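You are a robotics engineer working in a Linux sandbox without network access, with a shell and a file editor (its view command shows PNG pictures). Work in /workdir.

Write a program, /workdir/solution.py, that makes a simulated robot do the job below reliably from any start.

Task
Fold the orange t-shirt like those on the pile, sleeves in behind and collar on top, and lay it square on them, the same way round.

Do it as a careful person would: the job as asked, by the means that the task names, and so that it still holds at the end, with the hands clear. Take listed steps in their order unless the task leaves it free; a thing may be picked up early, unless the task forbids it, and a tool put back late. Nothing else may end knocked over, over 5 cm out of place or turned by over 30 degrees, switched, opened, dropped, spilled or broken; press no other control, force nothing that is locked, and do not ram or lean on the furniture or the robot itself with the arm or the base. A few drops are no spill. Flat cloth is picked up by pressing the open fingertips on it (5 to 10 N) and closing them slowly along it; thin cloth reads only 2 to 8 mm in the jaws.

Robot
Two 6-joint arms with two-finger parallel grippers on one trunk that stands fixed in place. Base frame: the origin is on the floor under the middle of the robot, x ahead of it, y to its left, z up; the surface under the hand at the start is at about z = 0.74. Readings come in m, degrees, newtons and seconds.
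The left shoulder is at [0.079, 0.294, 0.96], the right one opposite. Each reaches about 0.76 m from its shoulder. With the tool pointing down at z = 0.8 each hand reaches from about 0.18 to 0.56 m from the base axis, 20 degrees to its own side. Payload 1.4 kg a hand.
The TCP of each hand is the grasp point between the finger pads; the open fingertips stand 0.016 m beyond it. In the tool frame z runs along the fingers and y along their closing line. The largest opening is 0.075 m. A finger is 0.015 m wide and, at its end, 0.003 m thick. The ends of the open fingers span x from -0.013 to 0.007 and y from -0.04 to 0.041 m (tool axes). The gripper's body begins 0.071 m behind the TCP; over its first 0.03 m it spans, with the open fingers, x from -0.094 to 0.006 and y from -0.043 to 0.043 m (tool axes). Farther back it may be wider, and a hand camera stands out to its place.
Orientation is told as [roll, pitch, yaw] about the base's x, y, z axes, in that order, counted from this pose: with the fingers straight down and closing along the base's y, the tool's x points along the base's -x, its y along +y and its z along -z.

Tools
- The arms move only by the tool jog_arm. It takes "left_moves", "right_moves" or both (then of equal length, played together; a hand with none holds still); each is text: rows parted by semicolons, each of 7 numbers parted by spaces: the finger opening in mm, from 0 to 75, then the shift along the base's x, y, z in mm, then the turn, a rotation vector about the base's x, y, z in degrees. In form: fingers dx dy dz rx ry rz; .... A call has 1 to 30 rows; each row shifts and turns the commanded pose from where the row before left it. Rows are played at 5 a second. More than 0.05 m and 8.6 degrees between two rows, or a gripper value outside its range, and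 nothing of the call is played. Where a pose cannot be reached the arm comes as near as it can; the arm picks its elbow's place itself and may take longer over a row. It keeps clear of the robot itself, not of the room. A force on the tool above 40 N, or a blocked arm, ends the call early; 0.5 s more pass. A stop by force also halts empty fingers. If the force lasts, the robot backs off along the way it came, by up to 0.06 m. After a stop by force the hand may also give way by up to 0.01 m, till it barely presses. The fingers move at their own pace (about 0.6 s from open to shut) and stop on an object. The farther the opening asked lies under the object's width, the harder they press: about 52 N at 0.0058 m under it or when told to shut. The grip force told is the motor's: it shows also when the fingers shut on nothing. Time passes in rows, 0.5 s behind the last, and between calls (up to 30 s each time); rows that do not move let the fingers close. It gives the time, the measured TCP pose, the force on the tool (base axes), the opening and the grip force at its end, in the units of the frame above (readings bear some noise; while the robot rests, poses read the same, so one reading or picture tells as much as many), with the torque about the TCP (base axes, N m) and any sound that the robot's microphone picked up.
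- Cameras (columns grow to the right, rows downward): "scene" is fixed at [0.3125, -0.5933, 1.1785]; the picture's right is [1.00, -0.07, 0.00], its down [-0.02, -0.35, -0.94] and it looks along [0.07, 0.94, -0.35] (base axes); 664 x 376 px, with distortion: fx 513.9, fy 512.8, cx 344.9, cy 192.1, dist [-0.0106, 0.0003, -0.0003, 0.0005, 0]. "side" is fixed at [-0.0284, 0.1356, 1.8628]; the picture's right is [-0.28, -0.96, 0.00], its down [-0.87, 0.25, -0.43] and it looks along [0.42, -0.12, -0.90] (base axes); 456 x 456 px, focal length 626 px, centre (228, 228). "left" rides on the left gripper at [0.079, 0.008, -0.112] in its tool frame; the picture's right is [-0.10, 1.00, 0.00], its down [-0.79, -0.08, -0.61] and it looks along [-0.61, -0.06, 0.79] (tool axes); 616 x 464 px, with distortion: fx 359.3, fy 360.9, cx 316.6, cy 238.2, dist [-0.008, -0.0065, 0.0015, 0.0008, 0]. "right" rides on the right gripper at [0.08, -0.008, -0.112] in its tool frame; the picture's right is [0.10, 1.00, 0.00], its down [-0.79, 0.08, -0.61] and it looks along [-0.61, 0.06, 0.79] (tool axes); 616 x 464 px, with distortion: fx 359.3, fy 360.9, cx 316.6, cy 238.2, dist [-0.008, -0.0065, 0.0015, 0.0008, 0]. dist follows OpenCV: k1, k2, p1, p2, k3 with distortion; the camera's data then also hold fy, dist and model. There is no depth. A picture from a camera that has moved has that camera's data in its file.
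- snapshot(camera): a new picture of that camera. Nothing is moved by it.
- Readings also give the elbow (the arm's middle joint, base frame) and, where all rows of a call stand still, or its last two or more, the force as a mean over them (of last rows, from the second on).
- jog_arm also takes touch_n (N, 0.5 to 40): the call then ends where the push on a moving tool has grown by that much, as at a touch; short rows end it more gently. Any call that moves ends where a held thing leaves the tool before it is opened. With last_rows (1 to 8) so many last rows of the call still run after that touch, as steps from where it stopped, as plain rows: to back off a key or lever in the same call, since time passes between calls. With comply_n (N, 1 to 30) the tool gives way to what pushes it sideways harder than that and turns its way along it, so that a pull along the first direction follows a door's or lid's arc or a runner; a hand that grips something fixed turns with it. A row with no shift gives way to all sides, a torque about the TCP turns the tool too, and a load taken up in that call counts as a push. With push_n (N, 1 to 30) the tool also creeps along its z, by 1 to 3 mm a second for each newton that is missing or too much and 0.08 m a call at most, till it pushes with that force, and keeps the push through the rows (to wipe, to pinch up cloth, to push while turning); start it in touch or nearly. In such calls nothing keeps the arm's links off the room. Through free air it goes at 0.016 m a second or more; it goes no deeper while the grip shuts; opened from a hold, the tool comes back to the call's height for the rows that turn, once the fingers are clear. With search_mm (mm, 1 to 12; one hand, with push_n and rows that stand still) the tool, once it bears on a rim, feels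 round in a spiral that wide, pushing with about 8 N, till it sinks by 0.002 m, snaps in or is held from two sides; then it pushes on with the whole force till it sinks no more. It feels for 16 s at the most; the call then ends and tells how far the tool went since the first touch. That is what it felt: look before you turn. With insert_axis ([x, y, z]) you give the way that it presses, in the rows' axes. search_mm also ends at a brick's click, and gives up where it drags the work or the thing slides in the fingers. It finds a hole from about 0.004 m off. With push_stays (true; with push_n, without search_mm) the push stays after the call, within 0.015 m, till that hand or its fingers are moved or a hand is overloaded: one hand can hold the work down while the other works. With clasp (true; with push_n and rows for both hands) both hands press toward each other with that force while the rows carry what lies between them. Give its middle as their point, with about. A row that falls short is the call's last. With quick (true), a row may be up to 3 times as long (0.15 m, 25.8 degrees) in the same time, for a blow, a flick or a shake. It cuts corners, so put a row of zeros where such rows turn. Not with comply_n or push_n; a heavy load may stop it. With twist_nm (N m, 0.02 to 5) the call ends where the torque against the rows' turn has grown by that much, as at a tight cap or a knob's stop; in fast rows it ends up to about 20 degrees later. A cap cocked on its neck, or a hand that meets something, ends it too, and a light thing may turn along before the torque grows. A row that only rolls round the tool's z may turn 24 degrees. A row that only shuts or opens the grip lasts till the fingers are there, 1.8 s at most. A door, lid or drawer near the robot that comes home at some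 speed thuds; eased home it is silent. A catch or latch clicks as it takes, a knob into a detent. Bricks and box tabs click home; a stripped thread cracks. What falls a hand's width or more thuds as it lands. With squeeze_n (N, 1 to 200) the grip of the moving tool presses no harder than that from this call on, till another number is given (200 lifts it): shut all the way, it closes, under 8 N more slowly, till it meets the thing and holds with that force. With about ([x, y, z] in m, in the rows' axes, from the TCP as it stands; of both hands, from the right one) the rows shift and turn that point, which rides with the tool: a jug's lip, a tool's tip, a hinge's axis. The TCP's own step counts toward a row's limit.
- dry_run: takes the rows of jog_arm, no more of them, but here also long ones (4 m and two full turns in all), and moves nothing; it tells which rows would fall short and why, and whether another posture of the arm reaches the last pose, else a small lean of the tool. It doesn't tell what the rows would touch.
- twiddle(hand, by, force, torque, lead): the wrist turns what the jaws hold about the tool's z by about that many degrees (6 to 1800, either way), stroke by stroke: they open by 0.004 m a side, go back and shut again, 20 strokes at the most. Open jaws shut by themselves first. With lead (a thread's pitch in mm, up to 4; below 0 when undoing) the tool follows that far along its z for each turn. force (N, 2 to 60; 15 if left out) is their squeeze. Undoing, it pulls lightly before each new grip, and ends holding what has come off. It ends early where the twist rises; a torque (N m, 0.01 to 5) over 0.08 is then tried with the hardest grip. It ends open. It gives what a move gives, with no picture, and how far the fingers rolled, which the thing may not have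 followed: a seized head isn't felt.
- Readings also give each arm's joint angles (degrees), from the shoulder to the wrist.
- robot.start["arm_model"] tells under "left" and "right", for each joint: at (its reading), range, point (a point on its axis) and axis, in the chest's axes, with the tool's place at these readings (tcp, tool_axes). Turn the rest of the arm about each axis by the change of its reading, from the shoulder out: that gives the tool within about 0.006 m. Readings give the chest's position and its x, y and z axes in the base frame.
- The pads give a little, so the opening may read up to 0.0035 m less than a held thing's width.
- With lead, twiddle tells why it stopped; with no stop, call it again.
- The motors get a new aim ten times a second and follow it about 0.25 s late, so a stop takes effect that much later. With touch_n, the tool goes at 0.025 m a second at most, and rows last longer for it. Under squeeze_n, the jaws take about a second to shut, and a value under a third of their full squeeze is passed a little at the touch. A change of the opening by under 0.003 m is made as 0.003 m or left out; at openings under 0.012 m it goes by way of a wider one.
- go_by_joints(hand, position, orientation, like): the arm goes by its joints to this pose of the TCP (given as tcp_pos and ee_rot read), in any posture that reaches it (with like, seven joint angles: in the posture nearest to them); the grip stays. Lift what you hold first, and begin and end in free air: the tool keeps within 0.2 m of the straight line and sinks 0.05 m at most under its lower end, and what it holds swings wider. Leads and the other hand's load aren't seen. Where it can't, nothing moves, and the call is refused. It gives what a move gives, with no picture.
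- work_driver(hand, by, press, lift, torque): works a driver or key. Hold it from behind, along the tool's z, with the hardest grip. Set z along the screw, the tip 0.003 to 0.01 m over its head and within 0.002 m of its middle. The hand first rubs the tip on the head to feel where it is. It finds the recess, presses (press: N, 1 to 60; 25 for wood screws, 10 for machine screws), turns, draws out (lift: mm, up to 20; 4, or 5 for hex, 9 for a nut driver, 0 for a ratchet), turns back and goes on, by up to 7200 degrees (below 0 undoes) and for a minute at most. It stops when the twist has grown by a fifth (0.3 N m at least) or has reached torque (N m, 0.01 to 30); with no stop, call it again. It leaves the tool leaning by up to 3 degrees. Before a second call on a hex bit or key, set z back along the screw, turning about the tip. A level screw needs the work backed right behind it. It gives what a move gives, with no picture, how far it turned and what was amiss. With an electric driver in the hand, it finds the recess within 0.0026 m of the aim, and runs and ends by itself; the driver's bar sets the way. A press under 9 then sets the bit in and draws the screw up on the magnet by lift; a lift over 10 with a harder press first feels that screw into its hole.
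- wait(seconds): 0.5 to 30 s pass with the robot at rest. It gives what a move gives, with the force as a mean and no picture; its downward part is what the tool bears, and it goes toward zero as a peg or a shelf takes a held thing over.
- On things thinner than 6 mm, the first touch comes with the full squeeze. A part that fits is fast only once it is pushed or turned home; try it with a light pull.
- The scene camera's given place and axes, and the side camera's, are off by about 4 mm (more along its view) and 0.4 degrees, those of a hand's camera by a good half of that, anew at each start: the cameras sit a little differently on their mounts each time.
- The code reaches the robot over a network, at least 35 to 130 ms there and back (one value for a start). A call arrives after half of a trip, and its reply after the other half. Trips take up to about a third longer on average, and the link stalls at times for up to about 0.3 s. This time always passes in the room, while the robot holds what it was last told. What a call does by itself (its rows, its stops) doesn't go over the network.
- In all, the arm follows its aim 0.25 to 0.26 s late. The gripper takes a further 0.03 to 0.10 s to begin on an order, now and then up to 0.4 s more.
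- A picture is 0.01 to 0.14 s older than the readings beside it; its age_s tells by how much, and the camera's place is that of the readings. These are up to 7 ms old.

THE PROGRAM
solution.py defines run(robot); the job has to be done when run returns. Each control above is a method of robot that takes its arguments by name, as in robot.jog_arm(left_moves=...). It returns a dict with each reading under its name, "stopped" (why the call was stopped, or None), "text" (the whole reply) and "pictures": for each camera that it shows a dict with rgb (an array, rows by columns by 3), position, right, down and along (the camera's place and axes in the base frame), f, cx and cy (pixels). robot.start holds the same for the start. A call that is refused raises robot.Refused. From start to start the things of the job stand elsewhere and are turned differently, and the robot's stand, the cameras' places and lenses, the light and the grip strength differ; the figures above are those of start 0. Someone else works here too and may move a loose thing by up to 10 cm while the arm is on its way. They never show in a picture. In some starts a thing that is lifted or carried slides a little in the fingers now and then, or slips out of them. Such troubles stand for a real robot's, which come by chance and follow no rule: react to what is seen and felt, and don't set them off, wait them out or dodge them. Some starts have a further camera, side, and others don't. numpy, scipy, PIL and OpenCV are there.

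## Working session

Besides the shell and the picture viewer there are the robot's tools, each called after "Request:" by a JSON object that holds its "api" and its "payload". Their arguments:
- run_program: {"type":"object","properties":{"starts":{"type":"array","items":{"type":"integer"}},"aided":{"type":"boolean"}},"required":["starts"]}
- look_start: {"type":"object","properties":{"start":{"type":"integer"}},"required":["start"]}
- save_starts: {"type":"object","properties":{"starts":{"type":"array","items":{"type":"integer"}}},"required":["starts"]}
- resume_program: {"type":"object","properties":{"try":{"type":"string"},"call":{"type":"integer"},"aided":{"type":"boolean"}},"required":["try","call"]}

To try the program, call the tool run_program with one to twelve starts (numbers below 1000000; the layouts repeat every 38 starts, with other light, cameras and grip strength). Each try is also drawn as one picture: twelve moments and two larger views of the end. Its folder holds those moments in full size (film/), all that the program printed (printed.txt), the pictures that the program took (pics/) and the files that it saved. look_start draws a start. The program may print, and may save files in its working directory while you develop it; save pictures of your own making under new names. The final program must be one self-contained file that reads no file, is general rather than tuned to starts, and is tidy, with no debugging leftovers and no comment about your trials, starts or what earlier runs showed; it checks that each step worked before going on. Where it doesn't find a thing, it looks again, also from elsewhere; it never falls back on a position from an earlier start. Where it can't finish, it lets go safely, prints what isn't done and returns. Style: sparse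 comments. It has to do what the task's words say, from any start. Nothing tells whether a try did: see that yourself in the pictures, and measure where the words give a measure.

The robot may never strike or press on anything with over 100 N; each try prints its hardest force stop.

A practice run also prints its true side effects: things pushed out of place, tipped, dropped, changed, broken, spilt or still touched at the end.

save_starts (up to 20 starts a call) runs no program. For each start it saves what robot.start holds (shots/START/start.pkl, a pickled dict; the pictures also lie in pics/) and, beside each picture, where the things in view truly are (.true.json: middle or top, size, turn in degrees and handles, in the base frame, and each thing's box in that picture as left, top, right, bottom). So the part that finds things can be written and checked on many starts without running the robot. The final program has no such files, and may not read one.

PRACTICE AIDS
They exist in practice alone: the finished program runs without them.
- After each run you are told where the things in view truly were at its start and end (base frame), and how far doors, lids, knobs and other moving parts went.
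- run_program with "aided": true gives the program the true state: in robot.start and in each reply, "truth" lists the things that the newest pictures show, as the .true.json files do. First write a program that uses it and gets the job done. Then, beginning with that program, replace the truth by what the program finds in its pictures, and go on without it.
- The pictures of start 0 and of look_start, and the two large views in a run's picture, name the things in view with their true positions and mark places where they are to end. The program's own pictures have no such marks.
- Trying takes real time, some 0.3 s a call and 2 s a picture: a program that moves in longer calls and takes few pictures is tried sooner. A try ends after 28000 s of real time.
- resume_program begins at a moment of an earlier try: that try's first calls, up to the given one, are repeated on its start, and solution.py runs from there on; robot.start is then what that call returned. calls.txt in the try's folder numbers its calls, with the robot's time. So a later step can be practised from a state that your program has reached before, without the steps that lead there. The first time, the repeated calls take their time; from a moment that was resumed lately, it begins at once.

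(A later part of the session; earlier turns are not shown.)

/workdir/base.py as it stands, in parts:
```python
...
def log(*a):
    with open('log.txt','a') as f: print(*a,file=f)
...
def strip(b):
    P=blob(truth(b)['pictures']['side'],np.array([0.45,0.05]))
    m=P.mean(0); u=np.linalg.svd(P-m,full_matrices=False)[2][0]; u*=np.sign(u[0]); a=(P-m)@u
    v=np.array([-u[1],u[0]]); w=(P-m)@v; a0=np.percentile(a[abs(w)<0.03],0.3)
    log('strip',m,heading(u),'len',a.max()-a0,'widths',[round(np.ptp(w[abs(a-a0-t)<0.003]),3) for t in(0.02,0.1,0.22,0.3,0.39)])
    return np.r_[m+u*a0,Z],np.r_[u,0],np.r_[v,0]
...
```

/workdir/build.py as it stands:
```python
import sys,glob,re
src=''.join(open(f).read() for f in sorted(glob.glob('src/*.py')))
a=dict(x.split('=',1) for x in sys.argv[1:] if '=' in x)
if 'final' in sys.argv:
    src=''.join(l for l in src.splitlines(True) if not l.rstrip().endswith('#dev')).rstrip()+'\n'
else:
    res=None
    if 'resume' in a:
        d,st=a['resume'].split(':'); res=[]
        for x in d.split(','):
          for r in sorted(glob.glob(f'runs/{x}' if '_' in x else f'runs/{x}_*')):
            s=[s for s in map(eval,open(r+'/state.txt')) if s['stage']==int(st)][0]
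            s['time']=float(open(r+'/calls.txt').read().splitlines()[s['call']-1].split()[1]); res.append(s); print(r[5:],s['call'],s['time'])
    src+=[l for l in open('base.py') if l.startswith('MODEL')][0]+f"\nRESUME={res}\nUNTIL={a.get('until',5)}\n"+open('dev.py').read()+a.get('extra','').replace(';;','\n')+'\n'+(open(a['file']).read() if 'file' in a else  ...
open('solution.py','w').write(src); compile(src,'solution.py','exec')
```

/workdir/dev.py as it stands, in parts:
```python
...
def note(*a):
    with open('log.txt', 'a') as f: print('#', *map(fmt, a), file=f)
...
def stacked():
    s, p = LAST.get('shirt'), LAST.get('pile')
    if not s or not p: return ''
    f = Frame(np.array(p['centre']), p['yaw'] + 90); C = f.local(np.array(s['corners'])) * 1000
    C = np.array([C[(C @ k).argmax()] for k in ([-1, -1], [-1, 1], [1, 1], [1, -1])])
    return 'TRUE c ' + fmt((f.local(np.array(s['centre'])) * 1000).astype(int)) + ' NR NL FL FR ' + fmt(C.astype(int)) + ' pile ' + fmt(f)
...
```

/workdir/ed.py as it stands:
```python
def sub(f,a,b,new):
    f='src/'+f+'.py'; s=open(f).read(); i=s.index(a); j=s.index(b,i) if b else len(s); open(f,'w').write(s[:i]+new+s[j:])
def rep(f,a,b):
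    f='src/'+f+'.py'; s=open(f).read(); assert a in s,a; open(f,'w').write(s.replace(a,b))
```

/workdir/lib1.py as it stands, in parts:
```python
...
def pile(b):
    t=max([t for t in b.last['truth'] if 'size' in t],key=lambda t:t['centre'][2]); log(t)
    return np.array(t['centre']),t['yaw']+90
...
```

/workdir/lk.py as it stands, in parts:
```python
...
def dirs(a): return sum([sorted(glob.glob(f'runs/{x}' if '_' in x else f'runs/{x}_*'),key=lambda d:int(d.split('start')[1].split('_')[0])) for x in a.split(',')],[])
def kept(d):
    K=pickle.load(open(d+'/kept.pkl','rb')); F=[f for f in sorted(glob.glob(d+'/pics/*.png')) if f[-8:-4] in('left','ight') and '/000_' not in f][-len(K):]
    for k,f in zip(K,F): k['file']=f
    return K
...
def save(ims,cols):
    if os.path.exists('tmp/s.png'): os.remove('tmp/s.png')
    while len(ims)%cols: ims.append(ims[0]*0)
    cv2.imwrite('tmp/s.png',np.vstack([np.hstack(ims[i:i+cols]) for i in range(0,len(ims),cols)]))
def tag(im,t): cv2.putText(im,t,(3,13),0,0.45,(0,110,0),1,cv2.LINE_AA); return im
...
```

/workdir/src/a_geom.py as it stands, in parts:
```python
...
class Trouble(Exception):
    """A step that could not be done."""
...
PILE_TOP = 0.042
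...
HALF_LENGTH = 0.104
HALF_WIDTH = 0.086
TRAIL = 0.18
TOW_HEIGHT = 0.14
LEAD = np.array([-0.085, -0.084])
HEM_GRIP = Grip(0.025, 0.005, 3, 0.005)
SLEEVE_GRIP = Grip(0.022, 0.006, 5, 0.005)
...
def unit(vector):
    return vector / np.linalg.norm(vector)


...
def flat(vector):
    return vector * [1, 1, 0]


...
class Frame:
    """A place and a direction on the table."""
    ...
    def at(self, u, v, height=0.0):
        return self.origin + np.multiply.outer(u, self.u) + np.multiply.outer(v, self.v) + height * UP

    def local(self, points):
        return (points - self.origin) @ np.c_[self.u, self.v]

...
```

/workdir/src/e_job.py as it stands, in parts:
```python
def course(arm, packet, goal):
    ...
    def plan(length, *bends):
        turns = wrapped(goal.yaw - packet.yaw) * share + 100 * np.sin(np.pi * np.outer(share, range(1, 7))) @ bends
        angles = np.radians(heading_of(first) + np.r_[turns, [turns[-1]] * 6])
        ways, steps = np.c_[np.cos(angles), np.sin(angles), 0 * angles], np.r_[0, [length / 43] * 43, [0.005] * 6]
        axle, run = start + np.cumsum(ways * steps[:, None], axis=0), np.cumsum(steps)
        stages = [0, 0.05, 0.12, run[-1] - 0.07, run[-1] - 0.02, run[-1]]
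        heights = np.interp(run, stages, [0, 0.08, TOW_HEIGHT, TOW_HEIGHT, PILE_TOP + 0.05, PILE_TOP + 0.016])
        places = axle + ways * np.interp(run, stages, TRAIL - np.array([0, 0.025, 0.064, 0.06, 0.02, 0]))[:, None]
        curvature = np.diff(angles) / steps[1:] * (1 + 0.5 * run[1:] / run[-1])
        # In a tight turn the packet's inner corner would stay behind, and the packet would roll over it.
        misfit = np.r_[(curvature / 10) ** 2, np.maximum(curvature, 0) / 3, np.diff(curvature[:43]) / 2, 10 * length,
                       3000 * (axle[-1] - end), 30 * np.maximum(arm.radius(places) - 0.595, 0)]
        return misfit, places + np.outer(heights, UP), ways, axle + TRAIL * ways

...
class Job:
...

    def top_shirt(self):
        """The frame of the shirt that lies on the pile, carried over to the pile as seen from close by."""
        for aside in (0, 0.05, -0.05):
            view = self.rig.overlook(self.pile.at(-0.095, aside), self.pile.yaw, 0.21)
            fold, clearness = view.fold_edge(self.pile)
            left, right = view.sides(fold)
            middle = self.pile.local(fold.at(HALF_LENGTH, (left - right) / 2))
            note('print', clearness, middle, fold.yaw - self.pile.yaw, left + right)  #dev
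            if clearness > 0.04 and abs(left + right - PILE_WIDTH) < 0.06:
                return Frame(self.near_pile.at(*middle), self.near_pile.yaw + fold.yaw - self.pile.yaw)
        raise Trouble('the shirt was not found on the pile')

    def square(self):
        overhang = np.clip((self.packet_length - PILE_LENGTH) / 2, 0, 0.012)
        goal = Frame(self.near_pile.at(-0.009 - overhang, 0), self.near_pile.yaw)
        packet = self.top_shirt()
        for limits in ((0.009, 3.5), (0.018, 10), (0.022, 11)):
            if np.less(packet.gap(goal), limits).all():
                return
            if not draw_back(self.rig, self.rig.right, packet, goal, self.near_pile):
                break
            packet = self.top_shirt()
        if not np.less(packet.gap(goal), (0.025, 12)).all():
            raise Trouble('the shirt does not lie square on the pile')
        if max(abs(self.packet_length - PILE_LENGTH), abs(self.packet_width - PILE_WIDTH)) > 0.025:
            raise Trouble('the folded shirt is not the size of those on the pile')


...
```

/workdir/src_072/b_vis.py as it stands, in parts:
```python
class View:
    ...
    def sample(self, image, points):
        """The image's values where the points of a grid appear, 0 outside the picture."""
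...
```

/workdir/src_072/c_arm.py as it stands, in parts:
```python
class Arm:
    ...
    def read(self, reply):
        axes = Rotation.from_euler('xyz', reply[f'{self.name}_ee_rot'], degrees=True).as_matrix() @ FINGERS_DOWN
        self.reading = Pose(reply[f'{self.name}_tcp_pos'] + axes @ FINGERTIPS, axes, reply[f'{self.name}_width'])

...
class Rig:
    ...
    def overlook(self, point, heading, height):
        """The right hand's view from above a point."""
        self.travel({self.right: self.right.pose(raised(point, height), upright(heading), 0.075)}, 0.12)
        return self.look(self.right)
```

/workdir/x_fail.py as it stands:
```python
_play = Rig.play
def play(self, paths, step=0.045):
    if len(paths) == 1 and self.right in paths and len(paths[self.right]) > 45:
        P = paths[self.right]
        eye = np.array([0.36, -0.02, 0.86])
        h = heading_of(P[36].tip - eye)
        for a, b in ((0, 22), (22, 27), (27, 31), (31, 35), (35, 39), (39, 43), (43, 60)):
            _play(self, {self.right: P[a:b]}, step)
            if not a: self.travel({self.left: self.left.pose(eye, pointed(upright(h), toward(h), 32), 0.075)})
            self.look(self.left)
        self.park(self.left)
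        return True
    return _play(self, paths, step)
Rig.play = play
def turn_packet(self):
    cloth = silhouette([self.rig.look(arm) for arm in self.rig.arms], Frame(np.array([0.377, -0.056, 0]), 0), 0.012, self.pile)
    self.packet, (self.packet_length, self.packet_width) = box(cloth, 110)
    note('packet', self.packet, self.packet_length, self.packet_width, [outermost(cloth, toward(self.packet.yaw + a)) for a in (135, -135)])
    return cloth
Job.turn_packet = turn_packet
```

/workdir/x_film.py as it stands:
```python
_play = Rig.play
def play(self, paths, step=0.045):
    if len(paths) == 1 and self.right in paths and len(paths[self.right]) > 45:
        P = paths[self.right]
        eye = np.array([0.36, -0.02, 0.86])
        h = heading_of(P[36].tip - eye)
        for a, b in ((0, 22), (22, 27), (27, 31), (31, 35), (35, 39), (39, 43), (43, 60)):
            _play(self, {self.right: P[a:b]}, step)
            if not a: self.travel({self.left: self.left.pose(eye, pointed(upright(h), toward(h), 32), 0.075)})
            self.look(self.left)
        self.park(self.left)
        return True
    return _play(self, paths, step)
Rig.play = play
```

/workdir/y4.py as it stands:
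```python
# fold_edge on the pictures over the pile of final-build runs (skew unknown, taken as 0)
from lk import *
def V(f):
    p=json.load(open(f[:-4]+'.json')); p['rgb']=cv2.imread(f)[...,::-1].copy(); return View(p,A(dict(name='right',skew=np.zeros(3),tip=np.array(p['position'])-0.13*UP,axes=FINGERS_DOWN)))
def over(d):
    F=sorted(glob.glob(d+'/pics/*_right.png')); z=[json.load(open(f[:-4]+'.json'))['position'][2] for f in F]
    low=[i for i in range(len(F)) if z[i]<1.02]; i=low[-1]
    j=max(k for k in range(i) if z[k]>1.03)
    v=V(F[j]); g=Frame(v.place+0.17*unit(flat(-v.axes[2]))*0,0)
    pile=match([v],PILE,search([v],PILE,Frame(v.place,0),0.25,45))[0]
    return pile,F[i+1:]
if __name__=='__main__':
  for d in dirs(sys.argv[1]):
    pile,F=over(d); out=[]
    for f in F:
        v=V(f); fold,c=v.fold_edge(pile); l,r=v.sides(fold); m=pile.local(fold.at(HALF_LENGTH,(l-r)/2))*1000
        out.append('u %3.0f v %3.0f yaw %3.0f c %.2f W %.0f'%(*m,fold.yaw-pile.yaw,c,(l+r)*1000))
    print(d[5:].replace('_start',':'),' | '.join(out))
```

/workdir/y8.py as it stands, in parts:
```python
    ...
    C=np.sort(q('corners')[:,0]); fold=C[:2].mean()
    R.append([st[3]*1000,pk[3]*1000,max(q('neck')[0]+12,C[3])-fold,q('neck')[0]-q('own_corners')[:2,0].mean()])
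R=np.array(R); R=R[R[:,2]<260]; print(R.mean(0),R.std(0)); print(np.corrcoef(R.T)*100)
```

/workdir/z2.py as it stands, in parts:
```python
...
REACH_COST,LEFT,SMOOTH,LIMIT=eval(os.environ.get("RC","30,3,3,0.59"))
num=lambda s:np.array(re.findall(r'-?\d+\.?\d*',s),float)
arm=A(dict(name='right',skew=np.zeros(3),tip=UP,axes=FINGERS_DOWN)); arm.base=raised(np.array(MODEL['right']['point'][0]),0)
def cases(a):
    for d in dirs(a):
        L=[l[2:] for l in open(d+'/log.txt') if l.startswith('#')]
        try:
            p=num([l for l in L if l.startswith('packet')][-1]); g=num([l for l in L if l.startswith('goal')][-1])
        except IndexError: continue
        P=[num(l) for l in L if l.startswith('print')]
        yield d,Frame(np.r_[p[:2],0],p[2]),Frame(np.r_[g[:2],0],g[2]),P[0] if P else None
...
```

View /workdir/tmp/s.png

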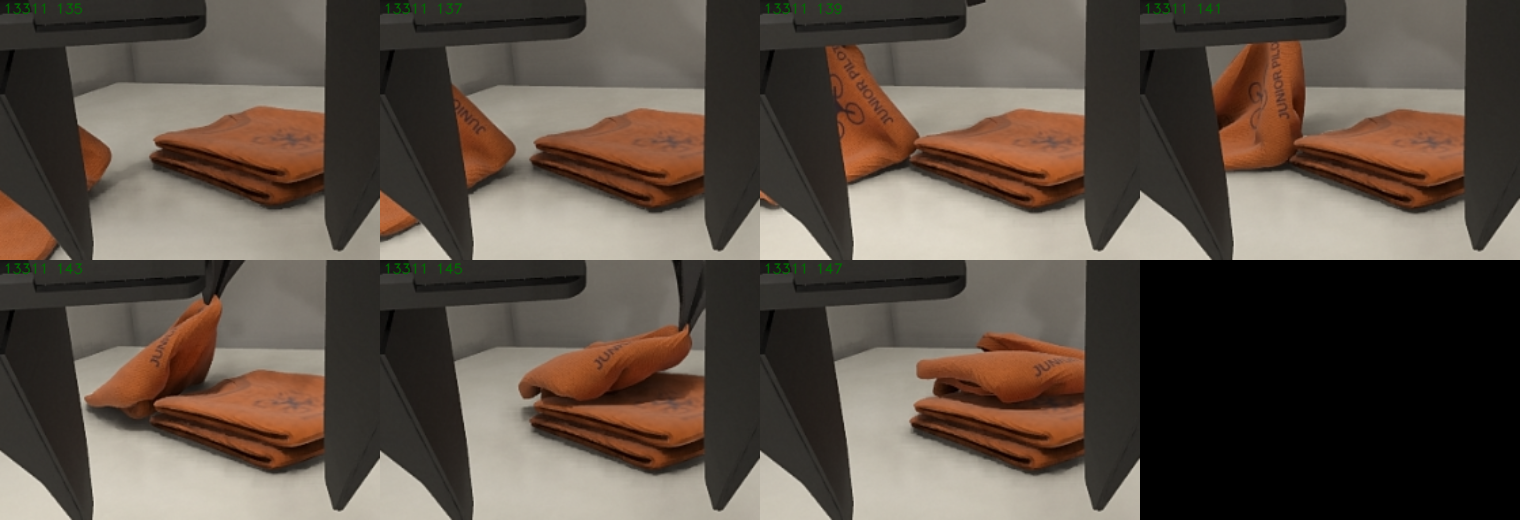

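View /workdir/runs/077_start13311/film.png

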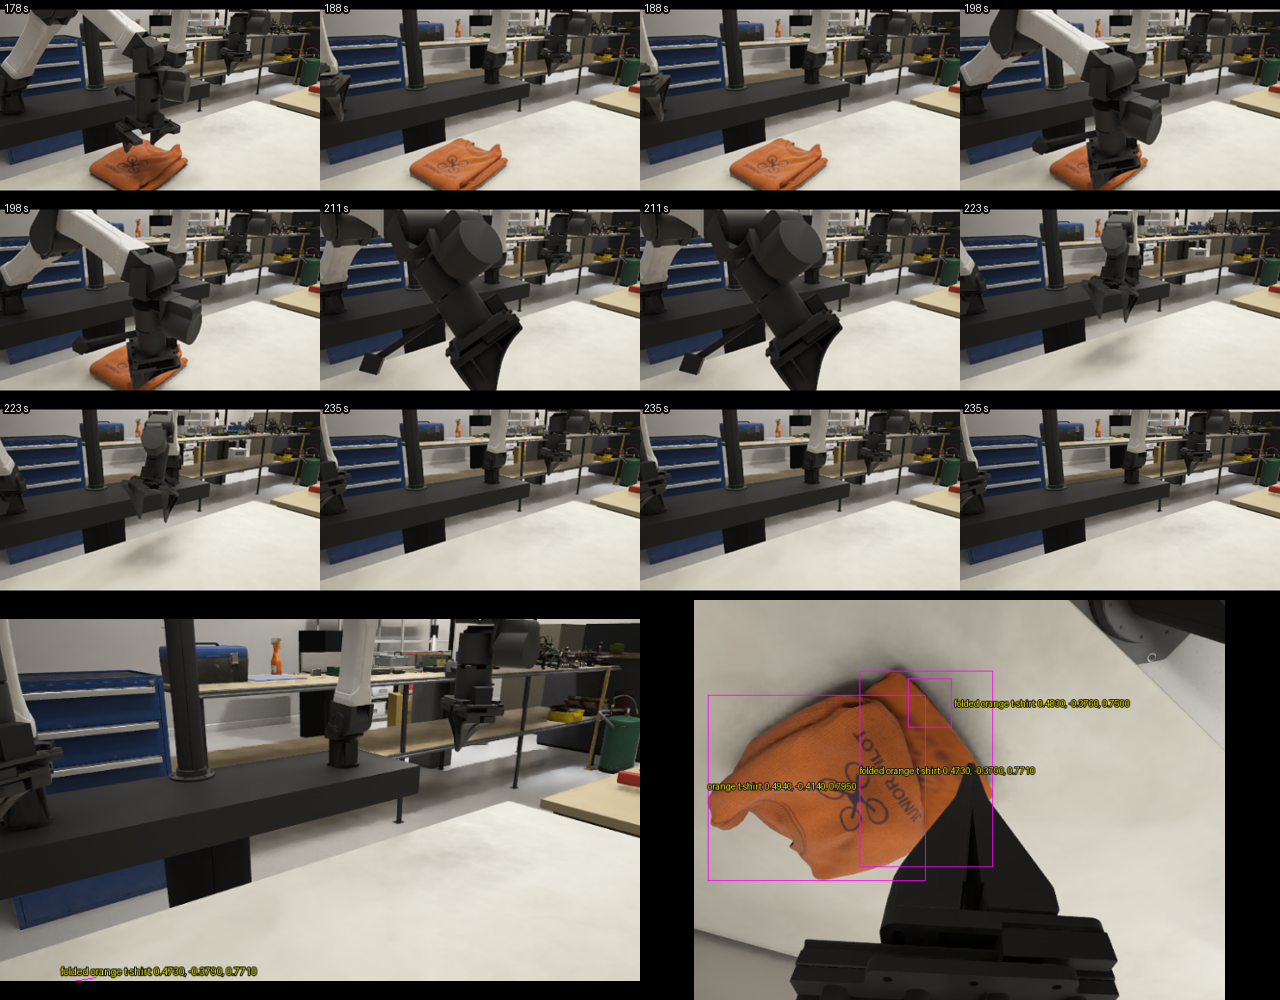

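```bash
cd /workdir; python3 build.py final >/dev/null; cat > z3.py <<'E'
from lk import *
import re
np.set_printoptions(precision=0,suppress=True,linewidth=220)
num=lambda s:np.array(re.findall(r'-?\d+\.?\d*',s),float)
R=[]
for d in dirs(sys.argv[1]):
    L=[l[2:] for l in open(d+'/log.txt') if l.startswith('#')]; K=kept(d)
    S={int(l.split()[1]):eval(l[l.index('{'):]) for l in L if l.startswith('STAGE')}
    def over(t):
        c=np.array(t['own_corners']); h=c[:2].mean(0); n=np.array(t['neck']); u=unit(flat((n+h)/2-t['centre'])); return (n-h)@u*1000
    T=[(k['n'],t) for k in K for t in k['truth'] or [] if 'own_corners' in t]
    calls={int(l.split()[1]):int(l.split()[3]) for l in L if l.startswith('STAGE')}
    if 5 not in calls: continue
    turned=[t for n,t in T if calls[3]<n<calls[4]]
    towed=[t for n,t in T if n>calls[4]][0]
    H=num([l for l in L if l.startswith('held')][-1]); F=Frame(np.r_[H[:2],0],H[2]); loc=lambda s,k:F.local(np.array(S[s][k]))*1000
    hem2,hem3=loc(2,'own_corners')[:2].mean(0),loc(3,'own_corners')[:2].mean(0); n2,n3=loc(2,'neck'),loc(3,'neck')
    pk=[num(l) for l in L if l.startswith('packet')][-1]; st=[num(l) for l in L if l.startswith('strip')][-1]
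    r=np.r_[over(S[3]),over(turned[1]),over(towed),over(T[-1][1]),hem2[0],hem3[0],n2[0],n3[0],H[3]*1000,H[5]*1000,st[3]*1000,pk[3]*1000]
    R.append(r); print(d[5:].replace('_start',':').ljust(10),r[:4],'hem',r[4:6],'neck',r[6:8],'held',r[8:10],'L',r[10:])
R=np.array(R); print(R.mean(0),R.std(0)); print(np.round(np.corrcoef(R.T)[[0,3]]*100))
E
python3 z3.py 055,056,058,074
```

```text
055:4560   [26. 20. 15.  3.] hem [14. 17.] neck [429. -12.] held [413. 425.] L [214. 207.]
055:4562   [26. 26. 16. 16.] hem [ 9. 10.] neck [424. -17.] held [410. 417.] L [211. 213.]
055:4565   [13.  4. -1. -3.] hem [15. 11.] neck [426.  -2.] held [404. 424.] L [210. 209.]
055:4567   [24. 20. 12.  8.] hem [12. 20.] neck [430.  -4.] held [413. 427.] L [218. 215.]
055:4573   [ 17.  14.  -4. -11.] hem [-0.  7.] neck [411. -11.] held [423. 425.] L [218. 202.]
055:4575   [20. 17. 10. 10.] hem [26. 17.] neck [432.  -2.] held [422. 421.] L [213. 209.]
055:4581   [-11. -12.   8.   8.] hem [18.  6.] neck [423.  18.] held [406. 428.] L [198. 199.]
055:4587   [39. 35. 23. 22.] hem [12. 12.] neck [424. -26.] held [396. 427.] L [215. 220.]
055:4590   [-10.  31.  27.  30.] hem [13. 18.] neck [429.  28.] held [413. 424.] L [217. 219.]
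055:4595   [22. 11. 10.  9.] hem [13. 18.] neck [428.  -8.] held [419. 421.] L [217. 207.]
055:4597   [31. 32. 23. 20.] hem [ 1. 10.] neck [415. -21.] held [400. 419.] L [227. 216.]
056:4560   [23. 23. 18. 18.] hem [ 2. 18.] neck [417.  -6.] held [411. 410.] L [215. 209.]
056:4562   [ 8.  7.  4. -1.] hem [7. 2.] neck [423.  -5.] held [418. 420.] L [202. 208.]
056:4565   [22. 22. 11. 17.] hem [11. 18.] neck [428.  -4.] held [403. 439.] L [215. 211.]
056:4567   [22. 21. 13.  4.] hem [11.  4.] neck [427. -18.] held [407. 428.] L [208. 213.]
056:4569   [15. 13. 11. 10.] hem [12. 10.] neck [420.  -5.] held [403. 423.] L [209. 222.]
056:4573   [17. 14.  5.  1.] hem [-6. 17.] neck [410.   0.] held [419. 429.] L [207. 208.]
056:4575   [21. 18. 14. 12.] hem [-6. 13.] neck [410.  -8.] held [421. 415.] L [214. 211.]
056:4581   [ 4.  1. -0. -6.] hem [9. 3.] neck [424.  -1.] held [401. 421.] L [210. 212.]
056:4587   [33. 29. 24. 24.] hem [11. 20.] neck [423. -13.] held [398. 421.] L [213. 226.]
056:4590   [26. 27. 19. 19.] hem [14. 13.] neck [426. -13.] held [410. 424.] L [219. 225.]
056:4595   [11.  6.  3. -2.] hem [10.  4.] neck [425.  -7.] held [407. 422.] L [209. 212.]
056:4597   [36. 46. 26. 41.] hem [10. 13.] neck [421. -24.] held [404. 430.] L [215. 224.]
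058:7606   [15. 13. 10.  8.] hem [15.  3.] neck [435. -12.] held [420. 426.] L [217. 210.]
058:7608   [13.  9.  2. -8.] hem [15. -2.] neck [426. -15.] held [409. 429.] L [215. 204.]
058:7619   [10.  6.  5. -1.] hem [ 9. -0.] neck [416. -10.] held [398. 415.] L [202. 218.]
058:7620   [20. 18. 14. 12.] hem [19. 12.] neck [429.  -8.] held [405. 422.] L [215. 213.]
058:7622   [11.  8.  4. -3.] hem [9. 7.] neck [427.  -4.] held [419. 428.] L [212. 209.]
058:7623   [27. 26. 18. 20.] hem [12. 19.] neck [422.  -7.] held [409. 424.] L [212. 215.]
058:7624   [16. 17. 13. 13.] hem [21. 12.] neck [435.  -5.] held [415. 439.] L [215. 212.]
058:7625   [33. 33. 24. 26.] hem [13. 19.] neck [422. -14.] held [402. 422.] L [214. 219.]
058:7626   [ 4.  2.  1. -1.] hem [12. -9.] neck [419. -14.] held [396. 417.] L [208. 211.]
058:7628   [27. 22. 16. 15.] hem [16. 24.] neck [431.  -3.] held [410. 436.] L [212. 216.]
058:7629   [13. 11. 11. 10.] hem [12.  7.] neck [430.  -6.] held [411. 436.] L [210. 208.]
058:7631   [9. 8. 6. 6.] hem [ 9. -6.] neck [423. -15.] held [411. 419.] L [206. 202.]
074:4568   [44. 44. 18. 34.] hem [14.  7.] neck [422. -37.] held [395. 424.] L [218. 220.]
074:4571   [32. 31. 24. 25.] hem [ 9. -3.] neck [424. -35.] held [417. 431.] L [220. 216.]
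074:13311  [  8.   5.  -5. -10.] hem [ 8. -6.] neck [427. -14.] held [421. 423.] L [208. 208.]
074:15200  [23. 23. 10. 11.] hem [10.  6.] neck [426. -16.] held [409. 417.] L [213. 224.]
074:15211  [25. 24. 17.  5.] hem [17. 14.] neck [427. -11.] held [413. 428.] L [213. 211.]
074:15237  [22. 20. 19. -2.] hem [-1. 12.] neck [413. -10.] held [398. 439.] L [224. 213.]
[ 19.  18.  12.  10.  11.  10. 424. -10. 409. 425. 213. 213.] [11. 12.  8. 12.  6.  8.  6. 11.  8.  7.  6.  6.]
[[100.  80.  58.  55.  -4.  39.  -8. -76. -22.   8.  55.  52.]
 [ 55.  82.  87. 100.  16.  46.   9. -23. -28.   3.  37.  64.]]
```

```bash
cd /workdir; python3 - <<'E'
from ed import *
rep('e_job',"np.array([0, 0.025, 0.064, 0.06, 0.02, 0]))","np.array([0, 0.025, SLACK + 0.004, SLACK, 0.02, 0]))")
rep('a_geom',"TOW_HEIGHT = 0.14\n","TOW_HEIGHT = 0.14\nSLACK = 0.06\n")
E
cat >> x_fail.py <<'E'
E
cat > x_top.py <<'E'
_stack = Job.stack
def stack(self):
    _stack(self); self.rig.overlook(self.pile.at(-0.07, 0), self.pile.yaw, 0.21); note(stacked())
Job.stack = stack
E
cat x_top.py >> x_fail.py
cat > z1.py <<'E'
from lk import *
ims=[]
for d in dirs(sys.argv[1]):
    K=kept(d); L=[k for k in K if k['name']=='left'][-7:][1:6]
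    for k in L:
        im=cv2.imread(k['file']); ims.append(tag(cv2.resize(np.ascontiguousarray(im[200:370,240:450][::-1,::-1]),(240,200)),d[5:8]+d[13:]+' %d'%k['n']))
    ims.append(cv2.resize(np.ascontiguousarray(cv2.imread(K[-1]['file'])[0:290,150:490][::-1,::-1]),(240,200)))
    print(d,[l.strip() for l in open(d+'/log.txt') if 'TRUE' in l])
save(ims,6)
E
python3 build.py until=4 file=x_fail.py resume=074_start13311:3 extra="TOW_HEIGHT=0.10;;SLACK=0.034"
```

```text
074_start13311 114 164.3
```

Request:
{"api": "resume_program", "payload": {"try": "072_start13311", "call": 114, "aided": true}}

```text
start 13311: the program ran to its end; ended at 234 s after 36 calls; force stops 0; side effects: none; picture: runs/078_start13311/film.png
truly, at the start (base frame, m): orange t-shirt middle [0.531, 0.111, 0.742], its own corners (two of the hem, then the upper outer ends) [[0.354, -0.113, 0.742], [0.263, 0.207, 0.742], [0.572, 0.385, 0.743], [0.71, -0.101, 0.743]], the middle of its top edge [0.726, 0.166, 0.742], 100% lying open; folded orange t-shirt middle [0.474, -0.38, 0.771], turned -112.0 degrees; folded orange t-shirt middle [0.483, -0.376, 0.75], turned -115.0 degrees
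truly, at the end (base frame, m): orange t-shirt middle [0.493, -0.423, 0.793], its own corners (two of the hem, then the upper outer ends) [[0.569, -0.476, 0.78], [0.552, -0.495, 0.782], [0.52, -0.44, 0.786], [0.494, -0.484, 0.796]], the middle of its top edge [0.572, -0.485, 0.776], 24% lying open; folded orange t-shirt middle [0.474, -0.38, 0.771], turned -112.0 degrees; folded orange t-shirt middle [0.483, -0.376, 0.75], turned -115.0 degrees
```

```bash
cd /workdir; python3 build.py until=4 file=x_fail.py resume=074_start13311:3 extra="TOW_HEIGHT=0.17;;SLACK=0.085"
```

```text
074_start13311 114 164.3
```

Request:
{"api": "resume_program", "payload": {"try": "072_start13311", "call": 114, "aided": true}}

```text
start 13311: the program ran to its end; ended at 241 s after 38 calls; force stops 0; side effects: none; picture: runs/079_start13311/film.png
truly, at the start (base frame, m): orange t-shirt middle [0.531, 0.111, 0.742], its own corners (two of the hem, then the upper outer ends) [[0.354, -0.113, 0.742], [0.263, 0.207, 0.742], [0.572, 0.385, 0.743], [0.71, -0.101, 0.743]], the middle of its top edge [0.726, 0.166, 0.742], 100% lying open; folded orange t-shirt middle [0.474, -0.38, 0.771], turned -112.0 degrees; folded orange t-shirt middle [0.483, -0.376, 0.75], turned -115.0 degrees
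truly, at the end (base frame, m): orange t-shirt middle [0.488, -0.386, 0.795], its own corners (two of the hem, then the upper outer ends) [[0.575, -0.412, 0.791], [0.569, -0.439, 0.794], [0.515, -0.392, 0.787], [0.514, -0.439, 0.798]], the middle of its top edge [0.584, -0.429, 0.784], 25% lying open; folded orange t-shirt middle [0.474, -0.38, 0.771], turned -112.0 degrees; folded orange t-shirt middle [0.483, -0.376, 0.75], turned -115.0 degrees
```

```bash
cd /workdir; python3 z1.py 078,079
```

```text
runs/078_start13311 ['# TRUE c [33 -32] NR NL FL FR [[-83 -79] [-15 64] [146 30] [120 -125]] pile <0.474 -0.380 -22.0>']
runs/079_start13311 ['# TRUE c [15 0] NR NL FL FR [[-83 -81] [-84 77] [110 88] [128 -67]] pile <0.474 -0.380 -22.0>']
```

View /workdir/tmp/s.png

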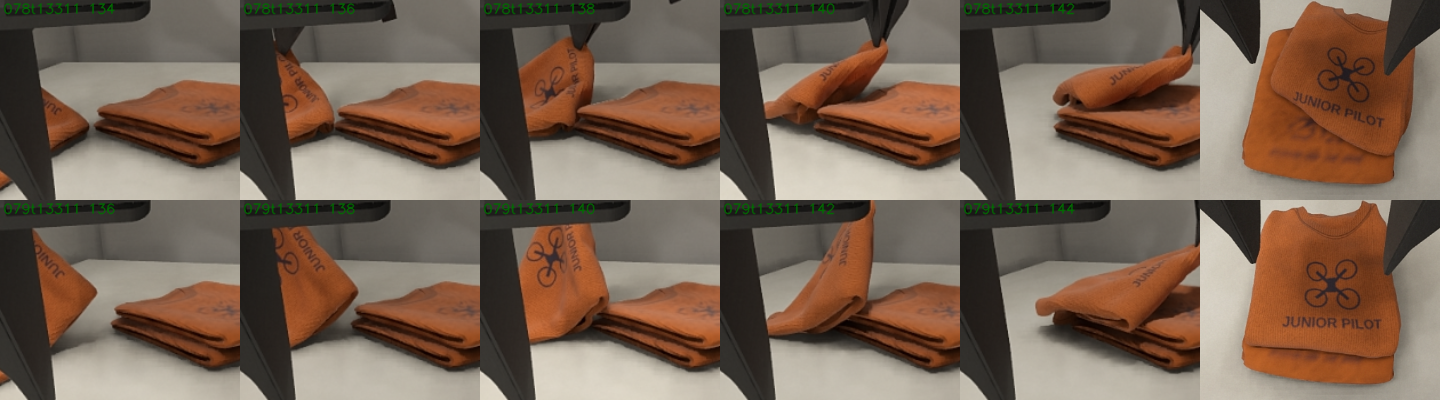

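```bash
cd /workdir; python3 build.py final >/dev/null; cat > z4.py <<'E'
from y4 import *
from multiprocessing import Pool
def parts(self,pile):
    shade = np.log(self.rgb.astype(np.float32) @ np.float32([1, 0, 2.5]) + 20)
    cloth = cv2.morphologyEx(self.cloth, cv2.MORPH_CLOSE, np.ones((15, 15)))
    us, vs = np.meshgrid(np.arange(-0.16, 0, 0.001), np.arange(-0.06, 0.061, 0.004), indexing='ij')
    S=[];O=[]
    for yaw in np.arange(-22, 22.1, 0.5):
        frame = Frame(pile.origin, pile.yaw+yaw)
        level, inside = (self.sample(image, frame.at(us, vs, PILE_TOP + 0.008)) for image in (shade, cloth))
        shadow = np.clip(level[12:] - level[6:-6], 0, 0.4) * inside[:-12]
        outline = 0.1 * inside[8:-4] * (1 - inside[4:-8])
        for L,x in ((S,shadow),(O,outline)):
            L.append(np.sort(cv2.GaussianBlur(x.astype(np.float32), (1, 0), 0, sigmaY=1.5), axis=1)[:, :20].mean(1))
    S,O=np.array(S),np.array(O); u=us[6:-6,0]+HALF_LENGTH
    i,j=np.unravel_index(S.argmax(),S.shape); k,l=np.unravel_index(O.argmax(),O.shape)
    false=S[:,np.abs(u-u[j])>0.025].max() if S.max()>0.1 else S[:,u>0.015].max()
    return 'S %.2f u %3.0f y %3.0f O %.3f u %3.0f F %.2f'%(S.max(),u[j]*1000,i/2-22,O.max(),u[l]*1000,false)
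def one(d):
    pile,F=over(d); return d[5:].replace('_start',':').ljust(10)+' | '.join(parts(V(f),pile) for f in F)
if __name__=='__main__':
    print('\n'.join(Pool(4).map(one,dirs(sys.argv[1]))))
E
python3 z4.py 064,065,069,071,072 > tmp/z4.txt; python3 - <<'E'
import re,numpy as np
L=open('/workdir/tmp/z4.txt').read().splitlines()
R=[[np.array(re.findall(r'-?\d+\.?\d*',p),float) for p in l[10:].split('|')] for l in L]
print('first S',np.sort([r[0][0] for r in R])[:12]); print('first u',np.sort([r[0][1] for r in R]))
print('later (S,u,Ou)',sorted([(p[0],int(p[1]),int(p[4])) for r in R for p in r[1:]]))
print('false',np.sort([p[5] for r in R for p in r])[-15:]); print('O',np.sort([p[3] for r in R for p in r])[[0,1,2,5,-1]])
E
grep -E "13307|13311" tmp/z4.txt
```

```text
first S [0.03 0.27 0.27 0.3  0.3  0.31 0.31 0.31 0.31 0.31 0.31 0.31]
first u [ 7. 10. 11. 12. 13. 13. 14. 15. 15. 17. 17. 17. 19. 19. 20. 20. 20. 20.
 21. 21. 21. 21. 22. 22. 22. 22. 22. 23. 23. 24. 24. 24. 24. 25. 25. 25.
 26. 26. 27. 27. 27. 27. 27. 29. 30. 30. 30. 30. 30. 31. 32. 33. 33. 35.
 36. 37. 38. 39. 42. 45.]
later (S,u,Ou) [(np.float64(0.03), 95, -13), (np.float64(0.04), 19, -16), (np.float64(0.05), -11, -21), (np.float64(0.05), 16, -15), (np.float64(0.05), 23, -11), (np.float64(0.05), 26, -25), (np.float64(0.05), 94, -20), (np.float64(0.06), -5, -13), (np.float64(0.06), 32, -13), (np.float64(0.06), 89, -15), (np.float64(0.06), 97, -14), (np.float64(0.07), 17, -13), (np.float64(0.08), 95, -45), (np.float64(0.09), 0, -7), (np.float64(0.1), -5, -12), (np.float64(0.12), -7, -13), (np.float64(0.12), -3, -11), (np.float64(0.13), -6, -13), (np.float64(0.13), 97, -44), (np.float64(0.16), -8, -16), (np.float64(0.16), -6, -17), (np.float64(0.16), 8, -10), (np.float64(0.17), -7, -15), (np.float64(0.17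), -4, -14), (np.float64(0.19), -8, -16), (np.float64(0.2), -7, -17), (np.float64(0.2), -3, -14), (np.float64(0.21), -8, -18), (np.float64(0.21), -3, -13), (np.float64(0.21), -2, -11), (np.float64(0.22), -5, -13), (np.float64(0.23), -9, -17), (np.float64(0.23), -8, -17), (np.float64(0.23), -4, -13), (np.float64(0.24), -5, -17), (np.float64(0.24), -3, -15), (np.float64(0.24), -2, -17), (np.float64(0.24), 1, -17), (np.float64(0.25), -5, -14), (np.float64(0.25), -1, -11), (np.float64(0.25), 8, -10), (np.float64(0.26), -5, -15), (np.float64(0.26), -5, -14), (np.float64(0.27), -8, -18), (np.float64(0.28), -4, -19), (np.float64(0.28), -4, -15), (np.float64(0.28), -1, -13), (np.float64(0.29), -3, -18), (np.float64(0.29), 1, -16), (np.float64(0.3), -7, -17), (np.float64(0.3), -3, -12), (np.float64(0.3), -1, -11), (np.float64(0.3), 1, -11), (np.float64(0.31), -5, -17), (np.float64(0.31), 7, -6), (np.float64(0.32), 0, -13), (np.float64(0.32), 1, -14), (np.float64(0.33), -4, -16), (np.float64(0.33), -3, -15), (np.float64(0.33), -3, -14), (np.float64(0.35), 0, -12), (np.float64(0.36), -2, -14)]
false [0.06 0.06 0.06 0.06 0.07 0.07 0.07 0.07 0.07 0.08 0.08 0.08 0.08 0.09
 0.1 ]
O [0.058 0.059 0.059 0.06  0.08 ]
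072:13307 S 0.37 u  21 y  -7 O 0.064 u -16 F 0.05 | S 0.06 u  97 y  19 O 0.062 u -14 F 0.06 | S 0.08 u  95 y -13 O 0.076 u -45 F 0.08 | S 0.13 u  97 y  -2 O 0.080 u -44 F 0.08
072:13311 S 0.03 u  45 y  19 O 0.064 u -24 F 0.03
```

```bash
cd /workdir; python3 - <<'E'
from ed import *
rep('b_vis',"outline = 0.1 * inside[8:-4]","outline = 0.2 * inside[8:-4]")
rep('b_vis',"np.arange(-0.16, 0, 0.001), np.arange(-0.06, 0.061","np.arange(-0.16, -0.025, 0.001), np.arange(-0.06, 0.061")
rep('e_job',"def top_shirt(self):","def top_shirt(self, least):")
rep('e_job',"if clearness > 0.04 and","if clearness > least and")
rep('e_job',"raise Trouble('the shirt was not found on the pile')","raise Trouble('the shirt was not seen lying flat on the pile')")
rep('e_job',"""        packet = self.top_shirt()
        for limits""","""        packet = self.top_shirt(CLEAR_SHADOW)
        for limits""")
rep('e_job',"            packet = self.top_shirt()\n","            packet = self.top_shirt(CLEAR_OUTLINE)\n")
rep('a_geom',"TOW_HEIGHT = 0.14\nSLACK = 0.06\n","TOW_HEIGHT = 0.17\nSLACK = 0.085\n")
rep('a_geom',"TRAIL = 0.18\n","CLEAR_SHADOW = 0.17\nCLEAR_OUTLINE = 0.08\nTRAIL = 0.18\n")
E
python3 y4.py 072 | cut -c1-150; cat x_film.py x_top.py > x_ft.py; python3 build.py until=5 file=x_film.py
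```

```text
072:13300 u  37 v -13 yaw  -9 c 0.35 W 188 | u -20 v  -5 yaw  -2 c 0.13 W 184
072:13301 u  32 v -17 yaw -15 c 0.33 W 208 | u  -8 v   0 yaw   1 c 0.27 W 208
072:13302 u  24 v  -6 yaw  -4 c 0.33 W 189 | u  -1 v  -2 yaw   0 c 0.25 W 186
072:13305 u  42 v  -3 yaw   0 c 0.36 W 180 | u   7 v   2 yaw   0 c 0.31 W 177
072:13307 u  21 v  -4 yaw  -7 c 0.37 W 192 | u -14 v   2 yaw   0 c 0.12 W 187 | u -45 v  11 yaw   5 c 0.15 W 180 | u -44 v   4 yaw   5 c 0.16 W 167
072:13309 u  32 v -13 yaw  -8 c 0.37 W 189 | u  -7 v   1 yaw  -2 c 0.14 W 187
072:13310 u  23 v   2 yaw  -1 c 0.37 W 192 | u -11 v   2 yaw   0 c 0.13 W 187
072:13311 u -24 v   1 yaw   2 c 0.13 W 167
072:13316 u   7 v  13 yaw  -2 c 0.33 W 184 | u -25 v   1 yaw  -1 c 0.15 W 183
072:13317 u  32 v -30 yaw -17 c 0.37 W 202 | u  -8 v   2 yaw  -1 c 0.23 W 204
072:13326 u  25 v  -4 yaw   4 c 0.37 W 191 | u  -3 v  -5 yaw  -0 c 0.24 W 187
072:13337 u  24 v  -5 yaw  -5 c 0.35 W 195 | u  -4 v  -4 yaw  -0 c 0.28 W 193
```

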